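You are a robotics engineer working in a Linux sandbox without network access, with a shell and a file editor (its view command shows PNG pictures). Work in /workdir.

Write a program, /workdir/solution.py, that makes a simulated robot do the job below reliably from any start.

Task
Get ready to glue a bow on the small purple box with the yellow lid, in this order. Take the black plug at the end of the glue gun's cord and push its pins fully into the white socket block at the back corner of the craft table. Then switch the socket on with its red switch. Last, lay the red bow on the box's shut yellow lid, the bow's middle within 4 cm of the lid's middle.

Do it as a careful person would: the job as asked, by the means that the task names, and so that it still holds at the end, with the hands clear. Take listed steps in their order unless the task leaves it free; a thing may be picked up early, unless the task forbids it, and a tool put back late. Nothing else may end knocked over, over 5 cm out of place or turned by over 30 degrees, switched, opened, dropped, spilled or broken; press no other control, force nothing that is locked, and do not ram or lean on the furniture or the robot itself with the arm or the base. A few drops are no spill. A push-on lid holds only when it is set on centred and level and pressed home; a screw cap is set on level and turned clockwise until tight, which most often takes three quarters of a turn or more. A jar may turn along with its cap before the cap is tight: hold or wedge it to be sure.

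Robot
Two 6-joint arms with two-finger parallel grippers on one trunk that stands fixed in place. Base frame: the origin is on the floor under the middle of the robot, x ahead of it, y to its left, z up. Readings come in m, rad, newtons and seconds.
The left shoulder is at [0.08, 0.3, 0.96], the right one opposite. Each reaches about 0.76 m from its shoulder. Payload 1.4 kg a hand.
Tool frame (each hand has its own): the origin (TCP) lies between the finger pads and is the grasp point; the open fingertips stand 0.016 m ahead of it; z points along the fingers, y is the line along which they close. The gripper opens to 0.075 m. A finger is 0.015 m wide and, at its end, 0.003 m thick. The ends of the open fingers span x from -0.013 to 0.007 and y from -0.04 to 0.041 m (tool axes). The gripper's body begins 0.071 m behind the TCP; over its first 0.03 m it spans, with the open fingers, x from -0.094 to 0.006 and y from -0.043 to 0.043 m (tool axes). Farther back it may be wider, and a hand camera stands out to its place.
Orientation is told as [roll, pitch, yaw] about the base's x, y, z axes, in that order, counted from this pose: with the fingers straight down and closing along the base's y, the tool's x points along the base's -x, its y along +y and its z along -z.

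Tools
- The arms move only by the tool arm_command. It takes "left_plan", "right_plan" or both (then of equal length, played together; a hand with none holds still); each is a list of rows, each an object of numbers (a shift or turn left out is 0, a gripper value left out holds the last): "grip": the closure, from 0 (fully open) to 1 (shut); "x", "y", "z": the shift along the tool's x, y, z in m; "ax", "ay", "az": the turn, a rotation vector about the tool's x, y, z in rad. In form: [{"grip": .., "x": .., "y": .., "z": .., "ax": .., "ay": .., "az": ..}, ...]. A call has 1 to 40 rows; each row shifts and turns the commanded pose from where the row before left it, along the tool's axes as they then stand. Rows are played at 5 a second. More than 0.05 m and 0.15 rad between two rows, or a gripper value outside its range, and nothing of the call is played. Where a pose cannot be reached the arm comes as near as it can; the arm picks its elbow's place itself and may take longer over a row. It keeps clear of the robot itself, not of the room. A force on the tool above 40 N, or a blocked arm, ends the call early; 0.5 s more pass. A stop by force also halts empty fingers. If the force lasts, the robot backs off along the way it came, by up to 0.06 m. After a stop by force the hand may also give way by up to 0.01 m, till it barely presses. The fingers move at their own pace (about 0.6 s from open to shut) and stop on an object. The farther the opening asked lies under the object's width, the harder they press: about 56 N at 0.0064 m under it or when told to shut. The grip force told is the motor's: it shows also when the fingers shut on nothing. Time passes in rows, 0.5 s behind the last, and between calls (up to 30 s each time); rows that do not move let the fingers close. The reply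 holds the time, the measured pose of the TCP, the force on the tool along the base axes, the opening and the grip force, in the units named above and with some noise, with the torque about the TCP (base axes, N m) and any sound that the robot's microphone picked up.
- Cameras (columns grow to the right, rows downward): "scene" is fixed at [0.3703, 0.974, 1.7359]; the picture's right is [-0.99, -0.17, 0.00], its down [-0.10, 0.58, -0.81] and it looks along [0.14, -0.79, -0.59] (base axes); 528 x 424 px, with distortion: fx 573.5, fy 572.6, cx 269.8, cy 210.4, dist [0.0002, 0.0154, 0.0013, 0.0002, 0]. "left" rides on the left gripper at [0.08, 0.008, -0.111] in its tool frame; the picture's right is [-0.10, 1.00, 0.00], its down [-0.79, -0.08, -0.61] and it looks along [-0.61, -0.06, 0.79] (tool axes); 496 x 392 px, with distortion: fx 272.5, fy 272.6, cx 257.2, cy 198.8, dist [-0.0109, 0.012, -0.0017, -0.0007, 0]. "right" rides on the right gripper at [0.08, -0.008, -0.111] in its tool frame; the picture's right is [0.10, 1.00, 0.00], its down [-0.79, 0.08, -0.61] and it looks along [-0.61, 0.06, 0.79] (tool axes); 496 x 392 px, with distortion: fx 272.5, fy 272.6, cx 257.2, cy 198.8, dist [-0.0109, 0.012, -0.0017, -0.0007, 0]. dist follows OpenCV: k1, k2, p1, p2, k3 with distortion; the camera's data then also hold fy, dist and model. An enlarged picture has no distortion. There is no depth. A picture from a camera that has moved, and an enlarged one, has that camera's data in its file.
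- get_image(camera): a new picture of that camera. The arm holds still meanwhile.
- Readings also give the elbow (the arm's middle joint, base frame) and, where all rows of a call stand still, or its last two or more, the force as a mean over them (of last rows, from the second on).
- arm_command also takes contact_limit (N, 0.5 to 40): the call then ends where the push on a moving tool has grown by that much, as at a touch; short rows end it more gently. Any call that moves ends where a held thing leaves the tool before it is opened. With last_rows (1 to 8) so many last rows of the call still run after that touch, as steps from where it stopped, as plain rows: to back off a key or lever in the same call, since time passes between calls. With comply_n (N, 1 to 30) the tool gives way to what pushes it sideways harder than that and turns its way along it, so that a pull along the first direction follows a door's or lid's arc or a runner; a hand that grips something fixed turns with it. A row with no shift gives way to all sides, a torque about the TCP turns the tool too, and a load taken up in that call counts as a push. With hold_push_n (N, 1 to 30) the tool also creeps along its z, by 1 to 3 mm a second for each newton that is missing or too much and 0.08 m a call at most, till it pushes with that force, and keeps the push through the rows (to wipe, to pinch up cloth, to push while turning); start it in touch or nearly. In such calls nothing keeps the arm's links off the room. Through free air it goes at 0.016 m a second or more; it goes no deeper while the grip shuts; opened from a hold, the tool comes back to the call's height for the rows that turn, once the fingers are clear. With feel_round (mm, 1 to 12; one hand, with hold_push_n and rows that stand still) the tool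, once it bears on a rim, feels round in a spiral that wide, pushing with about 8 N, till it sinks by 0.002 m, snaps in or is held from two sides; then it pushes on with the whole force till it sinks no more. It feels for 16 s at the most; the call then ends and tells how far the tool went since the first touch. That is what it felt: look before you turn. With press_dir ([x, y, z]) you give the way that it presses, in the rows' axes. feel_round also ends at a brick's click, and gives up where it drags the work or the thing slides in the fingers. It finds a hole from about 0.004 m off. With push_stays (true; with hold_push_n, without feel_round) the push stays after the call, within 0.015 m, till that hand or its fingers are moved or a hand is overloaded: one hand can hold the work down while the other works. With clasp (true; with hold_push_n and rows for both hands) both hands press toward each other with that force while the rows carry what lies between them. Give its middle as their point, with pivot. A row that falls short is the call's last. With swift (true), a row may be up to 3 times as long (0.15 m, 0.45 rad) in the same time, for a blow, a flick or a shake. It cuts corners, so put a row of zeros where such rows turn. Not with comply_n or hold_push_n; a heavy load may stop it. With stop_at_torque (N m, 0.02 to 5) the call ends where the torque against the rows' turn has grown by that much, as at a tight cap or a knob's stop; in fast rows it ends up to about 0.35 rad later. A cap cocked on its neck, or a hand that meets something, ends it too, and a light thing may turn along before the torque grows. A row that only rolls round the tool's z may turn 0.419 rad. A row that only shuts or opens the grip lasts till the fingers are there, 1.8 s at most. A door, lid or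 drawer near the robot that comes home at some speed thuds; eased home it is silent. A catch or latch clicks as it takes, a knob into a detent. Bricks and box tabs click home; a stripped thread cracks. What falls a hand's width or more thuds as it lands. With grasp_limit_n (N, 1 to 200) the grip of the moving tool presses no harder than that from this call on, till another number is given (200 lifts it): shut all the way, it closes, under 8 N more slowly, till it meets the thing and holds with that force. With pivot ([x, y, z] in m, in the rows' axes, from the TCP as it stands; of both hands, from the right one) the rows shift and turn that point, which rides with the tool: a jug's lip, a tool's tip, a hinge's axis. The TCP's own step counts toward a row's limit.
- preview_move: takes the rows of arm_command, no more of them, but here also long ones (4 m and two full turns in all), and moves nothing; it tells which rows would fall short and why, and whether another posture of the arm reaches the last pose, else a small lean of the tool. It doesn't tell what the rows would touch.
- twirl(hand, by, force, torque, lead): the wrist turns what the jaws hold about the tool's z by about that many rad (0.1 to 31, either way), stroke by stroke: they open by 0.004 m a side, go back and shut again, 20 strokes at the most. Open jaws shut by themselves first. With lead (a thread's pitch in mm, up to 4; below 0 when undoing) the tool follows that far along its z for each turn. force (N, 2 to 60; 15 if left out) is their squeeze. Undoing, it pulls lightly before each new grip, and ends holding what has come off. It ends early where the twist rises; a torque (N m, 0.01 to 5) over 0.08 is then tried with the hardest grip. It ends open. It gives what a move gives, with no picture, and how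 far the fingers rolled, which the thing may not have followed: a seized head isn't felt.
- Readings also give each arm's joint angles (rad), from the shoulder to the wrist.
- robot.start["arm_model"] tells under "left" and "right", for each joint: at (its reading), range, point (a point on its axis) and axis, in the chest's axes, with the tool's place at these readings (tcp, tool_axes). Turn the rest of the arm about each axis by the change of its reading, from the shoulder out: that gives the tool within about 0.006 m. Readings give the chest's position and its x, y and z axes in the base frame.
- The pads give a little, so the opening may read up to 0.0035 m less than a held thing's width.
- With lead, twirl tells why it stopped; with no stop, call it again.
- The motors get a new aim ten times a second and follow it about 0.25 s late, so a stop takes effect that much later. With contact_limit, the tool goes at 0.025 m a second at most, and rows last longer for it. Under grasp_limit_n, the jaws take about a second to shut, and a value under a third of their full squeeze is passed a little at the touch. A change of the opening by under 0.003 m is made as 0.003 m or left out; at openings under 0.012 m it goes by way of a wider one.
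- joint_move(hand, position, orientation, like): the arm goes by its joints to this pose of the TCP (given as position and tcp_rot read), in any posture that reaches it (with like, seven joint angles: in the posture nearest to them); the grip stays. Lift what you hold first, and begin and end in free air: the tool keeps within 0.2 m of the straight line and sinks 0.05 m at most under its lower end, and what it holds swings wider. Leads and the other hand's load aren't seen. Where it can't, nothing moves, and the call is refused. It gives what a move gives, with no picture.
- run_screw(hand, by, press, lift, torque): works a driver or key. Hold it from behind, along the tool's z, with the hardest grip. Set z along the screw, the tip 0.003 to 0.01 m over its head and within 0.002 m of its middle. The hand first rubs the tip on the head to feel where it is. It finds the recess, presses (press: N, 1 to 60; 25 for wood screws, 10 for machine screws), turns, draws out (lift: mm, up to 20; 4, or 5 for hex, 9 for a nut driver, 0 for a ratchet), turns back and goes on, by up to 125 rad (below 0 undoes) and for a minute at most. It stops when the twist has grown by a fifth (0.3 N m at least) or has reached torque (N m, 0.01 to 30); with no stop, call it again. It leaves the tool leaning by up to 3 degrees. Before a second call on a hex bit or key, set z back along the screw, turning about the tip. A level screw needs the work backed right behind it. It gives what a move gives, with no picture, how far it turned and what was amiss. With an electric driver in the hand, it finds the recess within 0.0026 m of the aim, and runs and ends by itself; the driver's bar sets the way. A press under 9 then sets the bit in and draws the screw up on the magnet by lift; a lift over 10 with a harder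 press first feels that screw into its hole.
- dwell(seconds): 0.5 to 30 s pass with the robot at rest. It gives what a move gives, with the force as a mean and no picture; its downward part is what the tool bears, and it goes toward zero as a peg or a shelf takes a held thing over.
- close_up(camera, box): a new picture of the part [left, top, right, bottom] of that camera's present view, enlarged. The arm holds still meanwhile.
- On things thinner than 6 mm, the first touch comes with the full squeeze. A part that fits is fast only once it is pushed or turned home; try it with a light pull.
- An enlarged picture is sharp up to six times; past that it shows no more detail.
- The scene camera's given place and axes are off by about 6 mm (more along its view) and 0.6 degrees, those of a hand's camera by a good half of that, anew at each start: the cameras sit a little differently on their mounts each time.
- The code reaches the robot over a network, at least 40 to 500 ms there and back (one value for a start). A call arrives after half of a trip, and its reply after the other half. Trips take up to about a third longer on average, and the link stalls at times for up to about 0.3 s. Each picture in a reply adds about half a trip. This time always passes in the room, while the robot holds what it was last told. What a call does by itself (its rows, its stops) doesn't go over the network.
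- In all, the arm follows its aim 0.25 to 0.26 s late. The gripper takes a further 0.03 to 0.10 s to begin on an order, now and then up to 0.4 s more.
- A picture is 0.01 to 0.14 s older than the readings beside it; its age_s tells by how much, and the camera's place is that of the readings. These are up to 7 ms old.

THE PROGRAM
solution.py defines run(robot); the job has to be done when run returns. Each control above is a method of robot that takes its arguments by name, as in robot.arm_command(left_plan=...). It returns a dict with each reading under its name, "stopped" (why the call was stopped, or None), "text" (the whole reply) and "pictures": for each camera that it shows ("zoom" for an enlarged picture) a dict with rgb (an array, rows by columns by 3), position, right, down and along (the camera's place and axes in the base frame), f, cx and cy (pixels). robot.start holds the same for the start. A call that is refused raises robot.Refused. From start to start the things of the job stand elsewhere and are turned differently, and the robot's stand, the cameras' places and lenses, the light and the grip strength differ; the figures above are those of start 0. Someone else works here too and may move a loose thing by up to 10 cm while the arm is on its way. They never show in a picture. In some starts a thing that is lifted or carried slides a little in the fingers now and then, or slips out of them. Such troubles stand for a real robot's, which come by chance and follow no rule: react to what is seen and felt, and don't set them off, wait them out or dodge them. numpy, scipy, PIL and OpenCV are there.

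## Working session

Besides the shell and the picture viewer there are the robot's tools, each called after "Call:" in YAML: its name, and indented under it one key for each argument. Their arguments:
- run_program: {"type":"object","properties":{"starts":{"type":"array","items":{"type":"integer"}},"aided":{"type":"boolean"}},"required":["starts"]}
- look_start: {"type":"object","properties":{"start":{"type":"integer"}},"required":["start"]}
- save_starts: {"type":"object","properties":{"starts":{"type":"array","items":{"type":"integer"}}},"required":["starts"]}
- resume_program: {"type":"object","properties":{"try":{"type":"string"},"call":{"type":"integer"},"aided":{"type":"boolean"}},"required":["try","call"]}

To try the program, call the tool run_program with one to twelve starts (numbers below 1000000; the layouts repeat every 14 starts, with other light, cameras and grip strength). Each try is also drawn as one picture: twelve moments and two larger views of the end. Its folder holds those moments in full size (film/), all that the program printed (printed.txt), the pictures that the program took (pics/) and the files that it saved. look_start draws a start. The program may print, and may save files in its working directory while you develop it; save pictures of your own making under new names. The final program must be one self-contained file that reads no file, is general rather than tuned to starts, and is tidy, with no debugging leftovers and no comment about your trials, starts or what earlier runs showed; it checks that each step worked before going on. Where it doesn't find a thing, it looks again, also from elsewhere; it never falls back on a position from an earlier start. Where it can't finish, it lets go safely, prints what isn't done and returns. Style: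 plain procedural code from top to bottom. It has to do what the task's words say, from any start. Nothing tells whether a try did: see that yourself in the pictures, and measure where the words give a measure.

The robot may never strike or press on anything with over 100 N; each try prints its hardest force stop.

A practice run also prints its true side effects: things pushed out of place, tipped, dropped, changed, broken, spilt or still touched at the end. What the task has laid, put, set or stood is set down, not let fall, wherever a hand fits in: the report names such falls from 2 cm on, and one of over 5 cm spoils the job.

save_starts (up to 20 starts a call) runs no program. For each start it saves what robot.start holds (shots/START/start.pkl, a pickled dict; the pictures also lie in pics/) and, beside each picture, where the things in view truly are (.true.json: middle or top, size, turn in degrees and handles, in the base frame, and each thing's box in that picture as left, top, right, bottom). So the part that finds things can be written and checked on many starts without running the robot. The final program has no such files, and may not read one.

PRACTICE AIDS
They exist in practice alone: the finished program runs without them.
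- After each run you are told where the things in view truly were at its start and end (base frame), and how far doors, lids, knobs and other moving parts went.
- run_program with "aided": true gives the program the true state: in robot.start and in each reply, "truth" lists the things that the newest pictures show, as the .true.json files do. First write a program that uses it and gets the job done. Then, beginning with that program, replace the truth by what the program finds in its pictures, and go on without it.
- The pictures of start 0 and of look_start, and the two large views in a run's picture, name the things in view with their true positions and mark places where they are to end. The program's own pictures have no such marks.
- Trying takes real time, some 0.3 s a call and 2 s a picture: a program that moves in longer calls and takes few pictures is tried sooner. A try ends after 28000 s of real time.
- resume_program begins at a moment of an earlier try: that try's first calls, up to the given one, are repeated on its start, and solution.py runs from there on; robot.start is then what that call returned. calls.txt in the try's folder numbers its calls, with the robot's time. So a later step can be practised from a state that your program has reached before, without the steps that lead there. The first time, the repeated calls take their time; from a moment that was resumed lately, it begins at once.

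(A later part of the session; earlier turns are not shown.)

```bash
cd /workdir && cat src/40_plug.py src/50_plugin.py src/90_run.py src/dev.py build.py mont.py
```

```text
# ---------------------------------------------------------------- seeing the plug
# A plug is a pair: the middle of its body, and its axes.

def outline(view, plug, at, half, radius, count):
    """Points on the silhouette of a rounded box of the plug (plug axes), with their normals in the picture."""
    centre, axes = plug
    eye = axes.T @ (view['t'] - centre) - at
    sight = -unit(eye)
    across = unit(np.cross(sight, [0.3, 0.5, 0.81]))
    angles = np.linspace(0, 2 * np.pi, 241)[:, None]
    normals = ring = np.cos(angles) * across + np.sin(angles) * np.cross(sight, across)
    for _ in range(5):
        sine = np.minimum((np.abs(normals) @ (half - radius) + radius) / np.linalg.norm(eye), 0.9)[:, None]
        normals = ring * np.sqrt(1 - sine ** 2) - sight * sine
    points = at + np.sign(normals) * (half - radius) + radius * normals
    way = np.r_[0, np.cumsum(np.linalg.norm(np.diff(project(view, centre + points @ axes.T), axis=0), axis=1))]
    stops = (np.arange(count) + 0.5) * way[-1] / count
    points, normals = (np.stack([np.interp(stops, way, v[:, k]) for k in range(3)], 1) for v in (points, normals))
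    return points, unit((normals @ axes.T @ view['R'].T)[:, :2])


def plug_edges(view, plug, reach):
    """The outlines of the body and the pins, and how strong an edge the picture has along their normals."""
    centre, axes = plug
    points, normals = outline(view, plug, np.zeros(3), PLUG_HALF, PLUG_ROUND, 100)
    body = project(view, centre + points @ axes.T).astype(np.float32)
    for side in (1, -1):
        pin, facing = outline(view, plug, np.array([0, side * PIN_OFFSET, -0.0205]),
                              np.array([PIN_RADIUS, PIN_RADIUS, 0.0105]), PIN_RADIUS, 30)
        free = [cv2.pointPolygonTest(body, tuple(u), True) < -4 for u in project(view, centre + pin @ axes.T).tolist()]
        points, normals = np.vstack([points, pin[free]]), np.vstack([normals, facing[free]])
    pixels = project(view, centre + points @ axes.T)
    scale = view['f'] / ((centre - view['t']) @ view['R'][2])
    steps = np.arange(-int(2 * reach * scale) - 5, int(2 * reach * scale) + 6) / 2
    colours = sample(view['rgb'], pixels[:, None] + steps[:, None] * normals[:, None]) / white_of(view)
    inner, outer = colours[:, :-6], colours[:, 6:]
    strength = np.sqrt(((outer - inner) ** 2).mean(2)) * in_picture(view, pixels)[:, None]
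    strength[:100] *= np.where(outer.mean(2) > inner.mean(2), 1, 0.4)[:100] * (inner.min(2) < 0.85)[:100]
    strength[100:] *= (np.minimum(inner, outer).mean(2) > 0.35)[100:]
    return points, normals, pixels, steps[3:-3], strength


def fit_plug(view, plug, reach, slack, pitches=(0,)):
    """Fit the plug to a close view, from a guess up to reach off. Returns it and the share of its outline that fits.

    slack is how far it may be turned from the guess about its own axes (rad).
    """
    centre, axes = plug
    depth = (centre - view['t']) @ view['R'][2]
    grid = np.arange(-reach, reach + 1e-6, 0.0005) * view['f'] / depth
    shifts = np.stack(np.meshgrid(grid, grid), -1).reshape(-1, 2)
    best = (-1, plug)
    for pitch in pitches:
        for nearer in (0.92, 0.96, 1, 1.04, 1.08):
            trial = view['t'] + (centre - view['t']) * nearer, axes @ about_y(pitch)
            _, normals, _, steps, strength = plug_edges(view, trial, 1.6 * reach)
            votes = cv2.blur(np.minimum(strength[:100], 0.15), (7, 1))
            columns = np.clip(((shifts @ normals[:100].T - steps[0]) * 2 + 0.5).astype(int), 0, len(steps) - 1)
            score = votes[np.arange(100), columns].sum(1)
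            if score.max() > best[0]:
                shift = shifts[score.argmax()] @ view['R'][:2] * depth * nearer / view['f']
                best = score.max(), (trial[0] + shift, trial[1])
    start = best[1][0]
    x = np.r_[np.zeros(3), turn_vector(axes.T @ best[1][1])]
    for near in (0.0015, 0.001, 0.0005, 0.0004):
        points, normals, pixels, steps, strength = plug_edges(view, (start + x[:3], axes @ turn(x[3:])), near)
        peak = np.clip(strength.argmax(1), 1, len(steps) - 2)
        before, top, after = (strength[np.arange(len(peak)), peak + k] for k in (-1, 0, 1))
        good = (top > 0.035) & (top >= before) & (top >= after)
        offset = steps[peak] + (before - after) / np.minimum(4 * (before - 2 * top + after), -1e-9)
        seen = pixels + offset[:, None] * normals

        def misfit(x):
            return ((project(view, start + x[:3] + points @ (axes @ turn(x[3:])).T) - seen) * normals).sum(1)[good]

        x = robust_fit(misfit, x, np.r_[[0.01] * 3, slack], max(0.5, 0.4 * near * view['f'] / depth))
    share = (np.abs(misfit(x))[:good[:100].sum()] < 1).sum() / 100
    return (start + x[:3], axes @ turn(x[3:])), share


def silhouette(view, plug):
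    """The body and the cord's sleeve as two polygons in the picture."""
    parts = ((np.zeros(3), PLUG_HALF, PLUG_ROUND), (np.array([-0.024, 0, 0]), np.array([0.01, 0.005, 0.005]), 0.004))
    return [project(view, plug[0] + outline(view, plug, *part, 24)[0] @ plug[1].T) for part in parts]


def see_plug(view, near):
    """The plug's pose from a close view, found by its dark shape alone; None if it doesn't show."""
    scale = view['f'] / ((near - view['t']) @ view['R'][2])
    shrink = min(1, 1200 / scale)
    dark = cv2.resize(colour_mask(view, 'black').astype(np.float32), None, fx=shrink, fy=shrink,
                      interpolation=cv2.INTER_AREA)
    size = int(0.04 * scale * shrink)
    dark = np.pad(dark, size)
    guesses = []
    for yaw in range(0, 360, 10):
        shape = np.zeros((2 * size + 1,) * 2, np.uint8)
        for polygon in silhouette(view, (near, about_z(yaw))):
            cv2.fillPoly(shape, [np.int32(((polygon - project(view, near)) * shrink + size) * 16)], 1, shift=4)
        border = cv2.dilate(shape, np.ones((int(0.006 * scale * shrink) | 1,) * 2)) - shape
        score = cv2.matchTemplate(dark, (shape - 1.0 * border).astype(np.float32), cv2.TM_CCORR) / shape.sum()
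        _, top, _, pixel = cv2.minMaxLoc(score)
        guesses.append((top, on_level(view, (np.array(pixel) + 0.5) / shrink - 0.5, near[2]), about_z(yaw)))
    top, centre, axes = max(guesses, key=lambda guess: guess[0])
    plug, share = fit_plug(view, (centre, axes), 0.004, [0.08, 0.08, 0.2])
    trace('see_plug', top, share, plug[0], heading(plug[1][:, 0]), np.degrees(np.arccos(plug[1][2, 2])), truth('glue gun plug'))  #D
    return plug if top > 0.8 and share > 0.6 else None


def recognise_plug(view):
    z = CHEST_Z - PIN_TIPS[2]
    found = blobs(view, colour_mask(view, 'black'), z, (0.15, 0.8, -0.25, 0.6), thin=0.02)
    for blob in sorted(found, key=lambda b: abs(b['area'] - 1.9e-3))[:4]:
        if 7e-4 < blob['area'] < 4.5e-3:
            plug = see_plug(close_view(view['camera'], blob['at'], 0.055), blob['at'])
            if plug is not None:
                return plug
    return None


# ---------------------------------------------------------------- plugging in

GRASP_AT = np.array([-0.005, 0, 0.008])     # the TCP in the plug's axes: the fingertips stay above its underside


def find_plug():
    """Find the plug, and measure it from close above with the left hand."""
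    spots = [(0.46, 0.08, CHEST_Z), (0.56, 0.05, CHEST_Z), (0.4, -0.02, CHEST_Z), (0.48, 0.3, CHEST_Z)]
    for swing in (0, 20, -20, 0):
        near = search('left', spots, recognise_plug, 'the plug')[0]
        cross_over('left', *look_pose('left', near, 0.21, swing=swing), 0.97)
        plug = see_plug(close_view('left', near, 0.065), near) or recognise_plug(whole_view('left'))
        if plug is not None:
            return plug
    raise GiveUp('the plug could not be measured')


def over_socket(socket, lean, height):
    """The tool's pose with the plug, held at this lean, upright at a height over the holes."""
    return socket['at'] + height * UP - PIN_TIPS + socket['axes'] @ GRASP_AT, socket['axes'] @ leaning(0, lean)


def choose_grasp(plug, socket):
    """The plug's axes, turned so that x points away from the hand, and the lean of the fingers."""
    options = []
    for lean in range(36, 54, 3):
        if room('left', *over_socket(socket, lean, 0.03)) > 0.45:
            for axes, liking in ((plug[1], 0.15), (plug[1] @ about_z(180), 0)):
                margin = room('left', plug[0] + axes @ GRASP_AT, axes @ leaning(0, lean))
                if margin > 0.05:
                    options.append((min(margin, 0.4) + liking - 0.02 * lean, axes, lean))
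    if not options:
        raise GiveUp('no grasp of the plug can be reached')
    return max(options, key=lambda option: option[0])[1:]


def grasp_plug(plug, lean):
    """Bring the open fingers round the plug under the camera's eye and shut them. Returns the plug in tool axes."""
    def grasp_pose(back):
        R = plug[1] @ leaning(0, lean)
        return plug[0] + plug[1] @ GRASP_AT + back * unit(UP - R[:, 2]), R

    grip('left', FULL_OPENING)
    p, R = grasp_pose(0.07)
    cross_over('left', p, R, p[2] + 0.03)
    back, reach = 0.07, 0.02
    for _ in range(9):
        view = close_view('left', plug[0], 0.03 + reach)
        plug, share = fit_plug(view, plug, reach, [0.04, 0.04, 0.06])
        p, R = grasp_pose(0)
        error = plug[1].T @ (p - pose('left')[0])
        trace('grasp', back, share, error * 1000, np.degrees(turn_vector(R @ pose('left')[1].T)), plug[0], truth('glue gun plug'))  #D
        if share < 0.45:
            return None
        if np.all(np.abs(error) < [0.003, 0.002, 0.002]):
            break
        if back:
            back, reach = max(back - 0.035, 0), 0.01
            travel('left', *grasp_pose(back), pace=0.012)
        else:
            nudge('left', 0.8 * plug[1] @ error)
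    p, R = tool_of(view)
    gap = grip('left', 0)
    trace('gap', gap, state['left_finger_force'])  #D
    return (R.T @ (plug[0] - p) * [1, 0, 1], leaning(0, lean).T) if holds_plug() else None


def holds_plug():
    return 0.031 < state['left_finger_gap'] < 0.039


def held_plug(view, held, reach, pitches=(0,)):
    """Measure the plug between the fingers. Returns it in tool axes, or None."""
    p, R = tool_of(view)
    square = about_y(np.degrees(np.arctan2(held[1][0, 2], held[1][2, 2]))) @ np.diag([1.0, np.sign(held[1][1, 1]), 1])
    (centre, axes), share = fit_plug(view, (p + R @ held[0], R @ square), reach, [0.012, 0.08, 0.012], pitches)
    trace('held', share, R.T @ (centre - p) * 1000, np.degrees(turn_vector(square.T @ R.T @ axes)), np.degrees(np.arctan2(held[1][0, 2], held[1][2, 2])))  #D
    return (R.T @ (centre - p), R.T @ axes) if share > 0.4 else None


def plug_over_socket(socket, held, reach=0.003, pitches=(0,)):
    """One look at the held plug and the socket. Returns the plug in tool axes, and its pin tips from the holes."""
    p, R = pose('left')
    centre = p + R @ held[0]
    view = close_view('left', (centre + socket['at']) / 2, 0.028 + 0.4 * (centre[2] - FACE_Z))
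    better = fit_socket(view, socket, np.zeros(6), 0.015)
    if better is not None:
        correct_readings(view, better)
        view = better
    held = held_plug(view, held, reach, pitches) or held
    p, R = tool_of(view)
    tips = socket['axes'].T @ (p + R @ (held[0] + held[1] @ PIN_TIPS) - socket['at'])
    trace('tips', tips * 1000, np.degrees(turn_vector(R @ held[1] @ socket['axes'].T)), 'true', true_tips(), 'lag', (arms['left']['aim'] - joints('left')) * 1000)  #D
    return held, tips


def upright_pose(socket, held, tips):
    R = socket['axes'] @ held[1].T
    return socket['at'] + socket['axes'] @ tips - R @ (held[0] + held[1] @ PIN_TIPS), R


def enter_holes(socket, held):
    """Bring the pins into the holes. Returns the plug in tool axes, or None."""
    for start in ((-0.0015, 0), (-0.003, 0), (-0.002, 0.001), (-0.002, -0.001), (-0.005, 0), (0, 0)):
        for height in (0.02, 0.011):
            if travel('left', *upright_pose(socket, held, np.r_[start, height]), pace=0.01) or not holds_plug():
                return None
            held, tips = plug_over_socket(socket, held, 0.008, (-12, -6, 0, 6, 12))
        for _ in range(16):
            error = np.r_[start, 0] - tips
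            if tips[2] > 0.002:
                ready = abs(error[0]) < 0.002 and abs(error[1]) < 0.0008
                step = [0.6 * error[0], 0.8 * error[1], -0.003 if ready or tips[2] > 0.007 else 0]
            else:
                step = [0, 0.6 * error[1], -0.0025]
            if nudge('left', socket['axes'] @ step) or not holds_plug():
                return None
            held, tips = plug_over_socket(socket, held)
            if tips[2] < -0.004 and np.linalg.norm(tips[:2]) < 0.004:
                return held
            if tips[2] < 0.002 and (tips[0] > 0.005 or np.linalg.norm(tips[:2]) > 0.009):
                break
        p, R = pose('left')
        travel('left', p + 0.012 * UP, R, pace=0.01)
    return None


def push_home(socket, held):
    for newtons in (6, 12, 18, 24, 28, 32):
        press('left', newtons, 3 + newtons // 5)
        held, tips = plug_over_socket(socket, held)
        trace('pressed', newtons, state['left_position'], state['text'][-200:] if 'sound' in state['text'] else '')  #D


def plug_in(socket):
    plug = find_plug()
    axes, lean = choose_grasp(plug, socket)
    trace('choice', heading(axes[:, 0]), lean)  #D
    held = grasp_plug((plug[0], axes), lean)
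    if held is None:
        raise GiveUp('grasp')
    p, R = over_socket(socket, lean, 0.09)
    stopped = rise('left', 0.92) or travel('left', p + socket['axes'] @ [-0.13, -0.05, 0.015], R)
    arms['left'].update({key: value.copy() for key, value in socket['correction'].items()})
    stopped = stopped or travel('left', *over_socket(socket, lean, 0.06))
    if stopped or not holds_plug():
        raise GiveUp('dropped')
    held, _ = plug_over_socket(socket, held, 0.008, (-12, -6, 0, 6, 12))
    held = enter_holes(socket, held)
    if held is None:
        raise GiveUp('no entry')
    push_home(socket, held)
    grip('left', 0.06)
    p, R = pose('left')
    travel('left', p + 0.06 * unit(UP - R[:, 2]), R, pace=0.015)
    close_view('left', socket['at'], 0.05)
    trace('end', truth('glue gun plug'))  #D


def run(robot):
    robot = Recorder(robot)  #D
    set_up(robot)
    try:
        park('right')
        park('left')
        socket = find_socket()
        plug_in(socket)
    except GiveUp as reason:
        print('not done:', reason)
        whole_view('scene'); whole_view('left')  #D
    finally:  #D
        robot.save()  #D


import pickle, sys
np.set_printoptions(precision=4, suppress=True, linewidth=200)
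TRUTH = {}
LOG = []
PROBES = []


class Recorder:
    def __init__(self, robot):
        self.robot, self.start, self.Refused, self.n = robot, robot.start, robot.Refused, 0
        self.note(robot.start)

    def note(self, reply):
        for t in reply.get('truth') or []:
            if t['name'] != 'bow' or t['centre'][1] < 0.3:
                TRUTH[t['name']] = dict(t, n=self.n)

    def __getattr__(self, name):
        def method(**kw):
            reply = getattr(self.robot, name)(**kw)
            self.n += 1
            self.note(reply)
            extra = [l for l in reply['text'].split('\n') if not l.startswith(('left', 'right', 'chest', 'clock', 'stopped')) and 'times; it' not in l]
            if extra: print('   text:', extra)
            return reply
        return method

    def save(self):
        pickle.dump(PROBES, open('probes.pkl', 'wb'))


def truth(name):
    t = TRUTH.get(name)
    return None if t is None else ' '.join(str(t.get(k)) for k in ('centre', 'yaw', 'tilt', 'foot_top_z', 'now') if k in t) + ('' if t['n'] == state['robot'].n else ' (old)')


def true_tips():
    t, s = TRUTH.get('glue gun plug'), TRUTH.get('table socket')
    if t is None or s is None: return None
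    d = (np.array(t['centre']) - s['centre']) * 1000
    return f"[{d[0]:.0f} {d[1]:.0f} {(t['centre'][2] - 0.0215 - 0.802) * 1000:.1f}] yaw {t['yaw']:.0f} tilt {t['tilt']}"


def trace(*a):
    def f(x):
        if isinstance(x, np.ndarray): return '[' + ' '.join(f'{v:.1f}' if np.abs(x).max() > 1.2 else f'{v:.3f}' for v in x.ravel()) + ']'
        return f'{x:.3f}' if isinstance(x, (float, np.floating)) else str(x)
    print(f"#{getattr(state.get('robot'), 'n', 0)}", *map(f, a))


def probed(fn):
    def wrapper(view, *a, **k):
        out = fn(view, *a, **k)
        PROBES.append(dict(fn=fn.__name__, n=state['robot'].n, view=dict(view, rgb=np.round(view['rgb']).astype(np.uint8)), a=pickle.loads(pickle.dumps(a)), k=k,
                           out=dict(out, rgb=None) if isinstance(out, dict) and 'rgb' in out else out, truth=dict(TRUTH), arms=pickle.loads(pickle.dumps(arms))))
        return out
    return wrapper


if 'OFFLINE' not in globals():
    for _name in ('fit_plug', 'fit_socket', 'see_plug', 'see_holes', 'see_lid', 'see_bow', 'rocker_is_on'):
        if _name in globals(): globals()[_name] = probed(globals()[_name])
import sys,glob
src=''.join(open(f).read() for f in sorted(glob.glob('/workdir/src/[0-9]*.py')))
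if len(sys.argv)>1 and sys.argv[1]=='final':
    src=''.join(l for l in src.splitlines(True) if not l.rstrip().endswith('#D'))
else:
    src+=open('/workdir/src/dev.py').read()
    open('/workdir/devsol.py','w').write('OFFLINE=1\n'+src)
compile(src,'solution.py','exec')
open('/workdir/solution.py','w').write(src)
print(len(src.splitlines()),'lines')
import cv2,glob,numpy as np,sys
def mont(ims,out,cols=3,size=(496,392)):
    ims=[cv2.resize(i,size) if i.shape[1::-1]!=size else i for i in ims]
    while len(ims)%cols: ims.append(np.zeros_like(ims[0]))
    cv2.imwrite(out,np.vstack([np.hstack(ims[i:i+cols]) for i in range(0,len(ims),cols)]))
if __name__=='__main__':
    cols=int(sys.argv[1]); ims=[]
    for f in sys.argv[2:]:
        i=cv2.imread(f); cv2.putText(i,f.split('/')[-1][:-4],(4,16),0,0.5,(0,255,255),1); ims.append(i)
    mont(ims,'/workdir/pics/a.png',cols)
```

```bash
cd /workdir && ls runs runs/010_start14 runs/010_start14/pics | head -100 && cat runs/010_start14/printed.txt | cut -c1-260 | grep -v "taken" | head -150
```

```text
runs:
002_start1
003_start14
004_start14
005_start14
006_start14
007_start14
008_start14
009_start14
010_start14

runs/010_start14:
calls.txt
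film
film.png
pics
printed.txt
probes.pkl
solution.py

runs/010_start14/pics:
000_left.json
000_left.png
000_right.json
000_right.png
000_scene.json
000_scene.png
011_scene.json
011_scene.png
012_zoom.json
012_zoom.png
016_zoom.json
016_zoom.png
017_scene.json
017_scene.png
018_zoom.json
018_zoom.png
023_zoom.json
023_zoom.png
029_zoom.json
029_zoom.png
031_zoom.json
031_zoom.png
034_zoom.json
034_zoom.png
040_zoom.json
040_zoom.png
042_zoom.json
042_zoom.png
045_zoom.json
045_zoom.png
047_zoom.json
047_zoom.png
049_zoom.json
049_zoom.png
052_zoom.json
052_zoom.png
054_zoom.json
054_zoom.png
056_zoom.json
056_zoom.png
059_zoom.json
059_zoom.png
061_zoom.json
061_zoom.png
063_zoom.json
063_zoom.png
066_zoom.json
066_zoom.png
068_zoom.json
068_zoom.png
070_zoom.json
070_zoom.png
073_zoom.json
073_zoom.png
075_zoom.json
075_zoom.png
078_zoom.json
078_zoom.png
080_zoom.json
080_zoom.png
083_zoom.json
083_zoom.png
085_zoom.json
085_zoom.png
088_zoom.json
088_zoom.png
090_zoom.json
090_zoom.png
094_zoom.json
094_zoom.png
#13 ring 90 30 [-1.8 2.3 -2.1] [19.7 10.9 -2.5]
#13 socket [0.684 0.347 0.802] -3.663 [-1.8 2.3 -2.1] [0.000 0.000 -0.008] [0.68, 0.35, 0.791] -90.0 0 [0.78, 0.802]
#15 see_plug 0.899 0.930 [0.572 0.029 0.834] -10.300 0.821 [0.576, 0.032, 0.841] -101.0 1 [0.82, 0.863]
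#19 see_plug 0.842 0.910 [0.579 0.022 0.853] -13.562 1.894 [0.576, 0.032, 0.841] -101.0 1 [0.82, 0.863]
#19 choice -13.562 42
#24 grasp 0.070 0.910 [19.6 1.4 -69.9] [0.255 0.195 0.335] [0.575 0.021 0.854] [0.576, 0.032, 0.841] -101.0 1 [0.82, 0.863]
#26 grasp 0.035 0.910 [14.6 2.7 -25.1] [-0.396 -0.418 -0.248] [0.576 0.024 0.855] [0.576, 0.032, 0.841] -101.0 1 [0.82, 0.863]
#28 grasp 0.000 0.730 [-0.3 1.3 1.9] [-0.340 -0.825 0.281] [0.576 0.026 0.855] [0.576, 0.032, 0.841] -101.0 1 [0.82, 0.863]
#29 gap 0.035 56.100
#33 ring 70 22 [-0.160 0.260 -0.629] [2.9 -3.3 -3.1]
#33 held 0.770 [2.4 1.6 7.1] [-0.044 -0.559 0.046] -138.000
#33 tips [-0.5 -3.5 51.9] [0.001 0.751 -0.518] true [-2 -3 52.5] yaw -91 tilt 1 lag [-4.3 2.0 5.7 -10.2 -10.5 -5.7]
#35 ring 79 27 [0.041 0.309 -0.266] [0.859 0.363 0.344]
#35 held 0.780 [2.6 1.6 6.9] [-0.068 -0.017 0.076] -138.559
#35 tips [-2.0 -1.6 16.2] [0.203 1.056 -0.404] true [-4 -2 17.5] yaw -91 tilt 1 lag [-6.6 -8.0 22.2 -23.7 -4.9 -3.2]
#37 ring 68 25 [-0.010 0.102 0.004] [0.579 0.083 -0.991]
#37 held 0.780 [2.4 1.6 7.1] [0.090 -0.329 0.152] -138.577
#37 tips [-2.8 -1.5 5.2] [0.053 0.765 -0.133] true [-5 -1 6.5] yaw -91 tilt 1 lag [-3.7 -24.1 19.4 -25.4 -1.1 0.8]
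#39 ring 66 27 [-0.037 0.014 -0.199] [0.233 0.474 0.155]
#39 held 0.750 [2.5 1.6 7.1] [0.081 -0.049 0.094] -138.906
#39 tips [-2.3 -0.2 5.7] [0.003 0.581 -0.335] true [-5 0 6.5] yaw -90 tilt 1 lag [-3.4 -20.7 13.9 -22.6 -1.3 0.2]
#41 ring 70 28 [0.011 -0.023 -0.092] [-0.081 -0.132 0.146]
#41 held 0.790 [2.5 1.6 7.0] [0.081 0.238 0.064] -138.955
#41 tips [-1.3 -0.0 6.5] [0.058 0.512 -0.422] true [-4 0 7.5] yaw -90 tilt 1 lag [-3.9 -14.9 14.8 -23.5 -2.8 -1.4]
#43 ring 69 30 [-0.049 -0.036 0.029] [-0.024 -0.117 0.095]
#43 held 0.770 [2.6 1.6 6.8] [0.026 0.153 0.026] -138.717
#43 tips [0.2 0.3 6.9] [-0.034 0.229 -0.404] true [-2 0 8.5] yaw -90 tilt 1 lag [-3.3 -11.2 16.0 -20.0 -2.3 -0.2]
#45 ring 66 4 [-0.042 0.088 0.059] [0.388 0.402 -0.185]
#45 held 0.800 [2.5 1.6 7.1] [0.063 -0.292 0.136] -138.564
#45 tips [-1.5 0.2 0.0] [-0.079 0.311 -0.226] true [-4 0 1.5] yaw -90 tilt 1 lag [-3.0 -10.6 2.7 -9.7 -2.0 -1.1]
#47 ring 58 3 [0.039 0.078 -0.004] [0.107 -0.093 0.297]
#47 held 0.810 [2.5 1.6 7.1] [0.050 -0.044 0.075] -138.856
#47 tips [-1.4 0.3 -1.3] [-0.046 0.259 -0.305] true [-4 0 0.5] yaw -90 tilt 1 lag [-2.2 -9.0 2.1 -8.7 -1.4 -0.6]
#49 ring 55 3 [-0.059 -0.102 -0.008] [0.081 -0.093 0.089]
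#49 held 0.780 [2.5 1.6 7.1] [0.000 0.000 0.000] -138.900
#49 tips [-1.0 0.4 -1.3] [-0.162 0.117 -0.386] true [-4 1 0.5] yaw -90 tilt 1 lag [-1.7 -6.3 4.8 -13.2 -1.0 -0.3]
#51 ring 55 3 [0.070 0.066 -0.018] [-0.149 0.131 0.347]
#51 held 0.760 [2.5 1.6 7.1] [-0.000 0.000 0.000] -138.900
#51 tips [-1.1 0.5 -1.2] [-0.092 0.181 -0.404] true [-4 1 0.5] yaw -90 tilt 1 lag [-1.4 -2.7 7.1 -18.1 -0.9 -0.1]
#53 ring 62 7 [-0.034 -0.135 0.159] [0.445 -0.113 -0.401]
#53 held 0.810 [2.5 1.6 7.1] [0.000 0.000 0.000] -138.900
#53 tips [-0.032 0.610 -1.150] [-0.128 -0.106 -0.228] true [-3 1 0.5] yaw -90 tilt 1 lag [-1.4 1.0 7.4 -17.1 -0.6 -0.6]
#55 ring 62 19 [0.058 -0.019 -0.028] [-0.396 0.089 0.160]
#55 held 0.790 [2.5 1.6 7.1] [-0.000 0.000 0.000] -138.900
#55 tips [1.6 0.8 -0.3] [-0.053 -0.522 -0.262] true [-2 1 1.5] yaw -90 tilt 0 lag [-0.4 4.8 8.3 -13.6 0.1 0.8]
#57 ring 62 9 [0.034 0.064 0.116] [0.064 0.089 0.510]
#57 held 0.790 [2.5 1.6 7.1] [0.000 0.000 -0.000] -138.900
#57 tips [1.5 0.7 -1.9] [-0.023 -0.523 -0.179] true [-2 1 -0.5] yaw -90 tilt 0 lag [-0.5 7.0 6.3 -11.7 0.1 0.6]
#59 ring 60 10 [-0.017 -0.121 -0.123] [0.088 0.191 -0.332]
#59 held 0.800 [2.5 1.6 7.1] [-0.000 0.000 0.000] -138.900
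#59 tips [2.6 0.7 -2.6] [-0.065 -0.792 -0.309] true [-1 1 -1.5] yaw -90 tilt 0 lag [0.1 10.2 6.4 -12.1 1.3 1.5]
#61 ring 60 10 [-0.211 0.048 -0.029] [0.100 0.946 0.037]
#61 held 0.790 [2.5 1.6 7.1] [-0.000 -0.000 -0.000] -138.900
#61 tips [3.7 0.4 -3.4] [-0.304 -1.018 -0.397] true [0 1 -1.5] yaw -90 tilt 0 lag [-0.7 11.5 7.5 -8.4 1.9 1.1]
#63 ring 53 7 [0.105 -0.132 -0.079] [0.289 -0.012 -0.420]
#63 held 0.800 [2.5 1.6 7.1] [-0.000 -0.000 0.000] -138.900
#63 tips [3.8 0.0 -4.9] [-0.238 -1.151 -0.510] true [0 0 -3.5] yaw -90 tilt 0 lag [-0.7 15.4 3.5 -6.5 3.9 1.0]
#65 ring 39 5 [0.032 0.007 -0.160] [-0.040 0.559 -0.780]
#65 held 0.750 [2.5 1.6 7.1] [0.000 -0.000 -0.000] -138.900
#65 tips [4.0 -0.2 -7.8] [-0.3 -1.2 -0.6] true [0 0 -6.5] yaw -90 tilt 1 lag [0.1 -3.8 -1.7 5.5 -0.7 -2.7]
#65 pressed 6 [0.6785, 0.3491, 0.8452] 
#67 ring 28 2 [-0.002 -0.056 0.029] [0.710 -0.135 -0.141]
#67 held 0.670 [2.5 1.6 7.1] [-0.000 0.000 -0.000] -138.900
#67 tips [4.2 -0.2 -13.9] [-0.4 -1.2 -0.4] true [0 0 -12.5] yaw -90 tilt 1 lag [-0.5 -6.0 -12.3 17.3 -1.6 -2.4]
#67 pressed 12 [0.678, 0.3489, 0.8393] 
#69 ring 25 9 [-0.039 -0.100 -0.114] [1.125 0.025 -0.870]
#69 held 0.630 [2.5 1.6 7.1] [-0.000 0.000 0.000] -138.900
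#69 tips [4.6 0.1 -15.5] [-0.4 -1.4 -0.3] true [0 0 -13.5] yaw -90 tilt 1 lag [1.1 -1.1 -7.7 12.8 -0.3 -1.0]
#69 pressed 18 [0.6783, 0.3496, 0.8375] 
#71 ring 22 3 [0.009 -0.172 -0.032] [-0.082 -0.133 -0.286]
#71 held 0.580 [2.5 1.6 7.1] [0.000 0.000 -0.000] -138.900
#71 tips [4.5 -0.1 -16.4] [-0.5 -1.4 -0.3] true [0 0 -14.5] yaw -90 tilt 1 lag [-0.4 0.3 -5.4 5.0 0.3 -1.7]
#71 pressed 24 [0.6779, 0.3492, 0.8363] 
   text: ['heard: snap', 'stops so far: 1']
#72 stop left stopped in row 11 (left hand): the arm was blocked; the commanded pose is now the measured one
#73 ring 15 0 [-0.150 0.027 0.001] [2.0 -0.3 1.0]
#73 held 0.570 [2.5 1.6 7.1] [-0.000 0.000 0.000] -138.900
#73 tips [4.0 0.0 -21.6] [-0.4 -1.7 -0.4] true [0 0 -18.5] yaw -90 tilt 1 lag [0.000 0.000 0.000 0.000 0.000 0.000]
#73 pressed 28 [0.6773, 0.3495, 0.831] 
   text: ['stops so far: 2']
#74 stop left stopped in row 10 (left hand): the arm was blocked; the commanded pose is now the measured one
#75 ring 22 0 [0.054 0.273 -0.002] [1.3 -1.0 2.4]
#75 held 0.570 [2.5 1.6 7.1] [-0.000 0.000 0.000] -138.900
#75 tips [4.6 0.6 -22.1] [-0.4 -2.4 -0.2] true [0 0 -18.5] yaw -90 tilt 0 lag [0.000 0.000 0.000 0.000 0.000 0.000]
#75 pressed 32 [0.6766, 0.3502, 0.8295] 
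   text: ['stops so far: 2']
   text: ['stops so far: 2']
#78 end [0.68, 0.35, 0.805] -90.0 0 [0.783, 0.827]
```

```bash
cd /workdir && python3 -c "
import json
for f in ['scene','right']:
    d=json.load(open('shots/0/pics/000_%s.true.json'%f))
    for t in (d if isinstance(d,list) else d.get('things',d)): print(t)
    print()
"; ls shots/0 shots/0/pics; nproc; free -g
```

```text
{'name': 'glue gun plug', 'centre': [0.576, 0.032, 0.841], 'size': [0.036, 0.04, 0.043], 'yaw': -101.0, 'tilt': 1, 'foot_top_z': [0.82, 0.863], 'box': [249, 264, 273, 274]}
{'name': 'table socket', 'centre': [0.68, 0.35, 0.791], 'size': [0.084, 0.084, 0.022], 'yaw': -90.0, 'tilt': 0, 'foot_top_z': [0.78, 0.802], 'box': [146, 377, 201, 422]}
{'name': 'socket switch', 'centre': [0.68, 0.282, 0.803], 'moves': 'turns', 'axis': [0.0, 1.0, 0.0], 'pivot': [0.68, 0.282, 0.802], 'now': -11.0, 'shut_open': [-11.0, 11.0], 'box': [175, 361, 196, 375]}
{'name': 'bow', 'centre': [0.523, -0.25, 0.825], 'size': [0.078, 0.026, 0.011], 'yaw': 162.0, 'tilt': 0, 'foot_top_z': [0.82, 0.831], 'box': [285, 205, 317, 219]}
{'name': 'keepsake box', 'centre': [0.516, -0.433, 0.882], 'size': [0.2, 0.14, 0.125], 'yaw': 171.0, 'tilt': 0, 'foot_top_z': [0.82, 0.945], 'box': [271, 139, 353, 195]}
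{'name': 'glue gun cord', 'centre': [0.324, 0.332, 0.78], 'corners': [[0.547, 0.038, 0.853], [0.54, 0.472, 0.767], [0.135, 0.471, 0.762], [0.127, 0.322, 0.763]], 'top_z': 0.854, 'box': [329, 362, 449, 428]}
{'name': 'ink pad', 'centre': [0.415, -0.2, 0.827], 'size': [0.09, 0.06, 0.014], 'yaw': -93.0, 'tilt': 0, 'foot_top_z': [0.82, 0.834], 'box': [325, 214, 353, 237]}
{'name': 'hot glue stick', 'centre': [0.54, 0.47, 0.867], 'moves': 'slides', 'axis': [0.0, 0.93, -0.37], 'now': 0.0, 'shut_open': [0.0, 0.049]}
{'name': 'rubber stamp', 'centre': [0.42, -0.1, 0.851], 'size': [0.05, 0.026, 0.062], 'yaw': -82.0, 'tilt': 0, 'foot_top_z': [0.82, 0.882], 'box': [329, 232, 339, 236]}
{'name': 'keepsake box drawer', 'centre': [0.519, -0.415, 0.842], 'handles': [[0.529, -0.346, 0.852]], 'moves': 'slides', 'axis': [0.15, 0.99, 0.0], 'now': 0.0, 'shut_open': [0.0, 0.095], 'box': [273, 166, 338, 193]}
{'name': 'keepsake box lid', 'centre': [0.517, -0.429, 0.948], 'handles': [[0.524, -0.379, 0.967]], 'moves': 'turns', 'axis': [0.99, -0.15, 0.0], 'pivot': [0.505, -0.502, 0.946], 'now': -0.0, 'shut_open': [0.0, 110.0], 'box': [270, 121, 350, 158]}
{'name': 'glue gun', 'centre': [0.54, 0.554, 0.815], 'size': [0.164, 0.077, 0.112], 'yaw': 90.0, 'tilt': 0, 'foot_top_z': [0.759, 0.872]}
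{'name': 'glue gun trigger', 'centre': [0.54, 0.547, 0.807], 'handles': [[0.54, 0.547, 0.793]], 'moves': 'turns', 'axis': [-1.0, 0.0, 0.0], 'pivot': [0.54, 0.549, 0.825], 'now': -0.0, 'shut_open': [0.0, 24.0]}
{'name': 'top craft chest drawer', 'centre': [0.502, -0.18, 0.697], 'handles': [[0.312, -0.18, 0.715]], 'moves': 'slides', 'axis': [-1.0, 0.0, 0.0], 'now': 0.0, 'shut_open': [0.0, 0.353], 'box': [341, 268, 378, 393]}
{'name': 'stick-on gem', 'centre': [0.545, -0.13, 0.825], 'size': [0.022, 0.022, 0.007], 'yaw': -90.0, 'tilt': 0, 'foot_top_z': [0.821, 0.828], 'box': [280, 236, 290, 242]}
{'name': 'backing card', 'centre': [0.545, -0.107, 0.82], 'size': [0.1, 0.05, 0.001], 'yaw': -90.0, 'tilt': 0, 'foot_top_z': [0.82, 0.821], 'box': [270, 233, 296, 260]}

{'name': 'glue gun plug', 'centre': [0.576, 0.032, 0.841], 'size': [0.036, 0.04, 0.043], 'yaw': -101.0, 'tilt': 1, 'foot_top_z': [0.82, 0.863], 'box': [477, 321, 516, 360]}
{'name': 'table socket', 'centre': [0.68, 0.35, 0.791], 'size': [0.084, 0.084, 0.022], 'yaw': -90.0, 'tilt': 0, 'foot_top_z': [0.78, 0.802]}
{'name': 'socket switch', 'centre': [0.68, 0.282, 0.803], 'moves': 'turns', 'axis': [0.0, 1.0, 0.0], 'pivot': [0.68, 0.282, 0.802], 'now': -11.0, 'shut_open': [-11.0, 11.0]}
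{'name': 'bow', 'centre': [0.523, -0.25, 0.825], 'size': [0.078, 0.026, 0.011], 'yaw': 162.0, 'tilt': 0, 'foot_top_z': [0.82, 0.831], 'box': [265, 281, 314, 318]}
{'name': 'keepsake box', 'centre': [0.516, -0.433, 0.882], 'size': [0.2, 0.14, 0.125], 'yaw': 171.0, 'tilt': 0, 'foot_top_z': [0.82, 0.945], 'box': [-4, 232, 200, 402]}
{'name': 'glue gun cord', 'centre': [0.324, 0.332, 0.78], 'corners': [[0.547, 0.038, 0.853], [0.54, 0.472, 0.767], [0.135, 0.471, 0.762], [0.127, 0.322, 0.763]], 'top_z': 0.854}
{'name': 'ink pad', 'centre': [0.415, -0.2, 0.827], 'size': [0.09, 0.06, 0.014], 'yaw': -93.0, 'tilt': 0, 'foot_top_z': [0.82, 0.834], 'box': [304, 219, 418, 269]}
{'name': 'hot glue stick', 'centre': [0.54, 0.47, 0.867], 'moves': 'slides', 'axis': [0.0, 0.93, -0.37], 'now': 0.0, 'shut_open': [0.0, 0.049]}
{'name': 'rubber stamp', 'centre': [0.42, -0.1, 0.851], 'size': [0.05, 0.026, 0.062], 'yaw': -82.0, 'tilt': 0, 'foot_top_z': [0.82, 0.882], 'box': [425, 239, 508, 311]}
{'name': 'keepsake box drawer', 'centre': [0.519, -0.415, 0.842], 'handles': [[0.529, -0.346, 0.852]], 'moves': 'slides', 'axis': [0.15, 0.99, 0.0], 'now': 0.0, 'shut_open': [0.0, 0.095], 'box': [193, 258, 201, 296]}
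{'name': 'keepsake box lid', 'centre': [0.517, -0.429, 0.948], 'handles': [[0.524, -0.379, 0.967]], 'moves': 'turns', 'axis': [0.99, -0.15, 0.0], 'pivot': [0.505, -0.502, 0.946], 'now': -0.0, 'shut_open': [0.0, 110.0]}
{'name': 'glue gun', 'centre': [0.54, 0.554, 0.815], 'size': [0.164, 0.077, 0.112], 'yaw': 90.0, 'tilt': 0, 'foot_top_z': [0.759, 0.872]}
{'name': 'glue gun trigger', 'centre': [0.54, 0.547, 0.807], 'handles': [[0.54, 0.547, 0.793]], 'moves': 'turns', 'axis': [-1.0, 0.0, 0.0], 'pivot': [0.54, 0.549, 0.825], 'now': -0.0, 'shut_open': [0.0, 24.0]}
{'name': 'top craft chest drawer', 'centre': [0.502, -0.18, 0.697], 'handles': [[0.312, -0.18, 0.715]], 'moves': 'slides', 'axis': [-1.0, 0.0, 0.0], 'now': 0.0, 'shut_open': [0.0, 0.353], 'box': [-3, 85, 516, 167]}
{'name': 'stick-on gem', 'centre': [0.545, -0.13, 0.825], 'size': [0.022, 0.022, 0.007], 'yaw': -90.0, 'tilt': 0, 'foot_top_z': [0.821, 0.828]}
{'name': 'backing card', 'centre': [0.545, -0.107, 0.82], 'size': [0.1, 0.05, 0.001], 'yaw': -90.0, 'tilt': 0, 'foot_top_z': [0.82, 0.821]}

shots/0:
pics
start.pkl

shots/0/pics:
000_left.json
000_left.png
000_left.true.json
000_right.json
000_right.png
000_right.true.json
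000_scene.json
000_scene.png
000_scene.true.json
2
               total        used        free      shared  buff/cache   available
Mem:               3           0           3           0           0           3
Swap:              0           0           0
```

```bash
cd /workdir && python3 mont.py 3 runs/010_start14/pics/{012_zoom,016_zoom,040_zoom,059_zoom,080_zoom,094_zoom}.png
```

```text
(no output)
```

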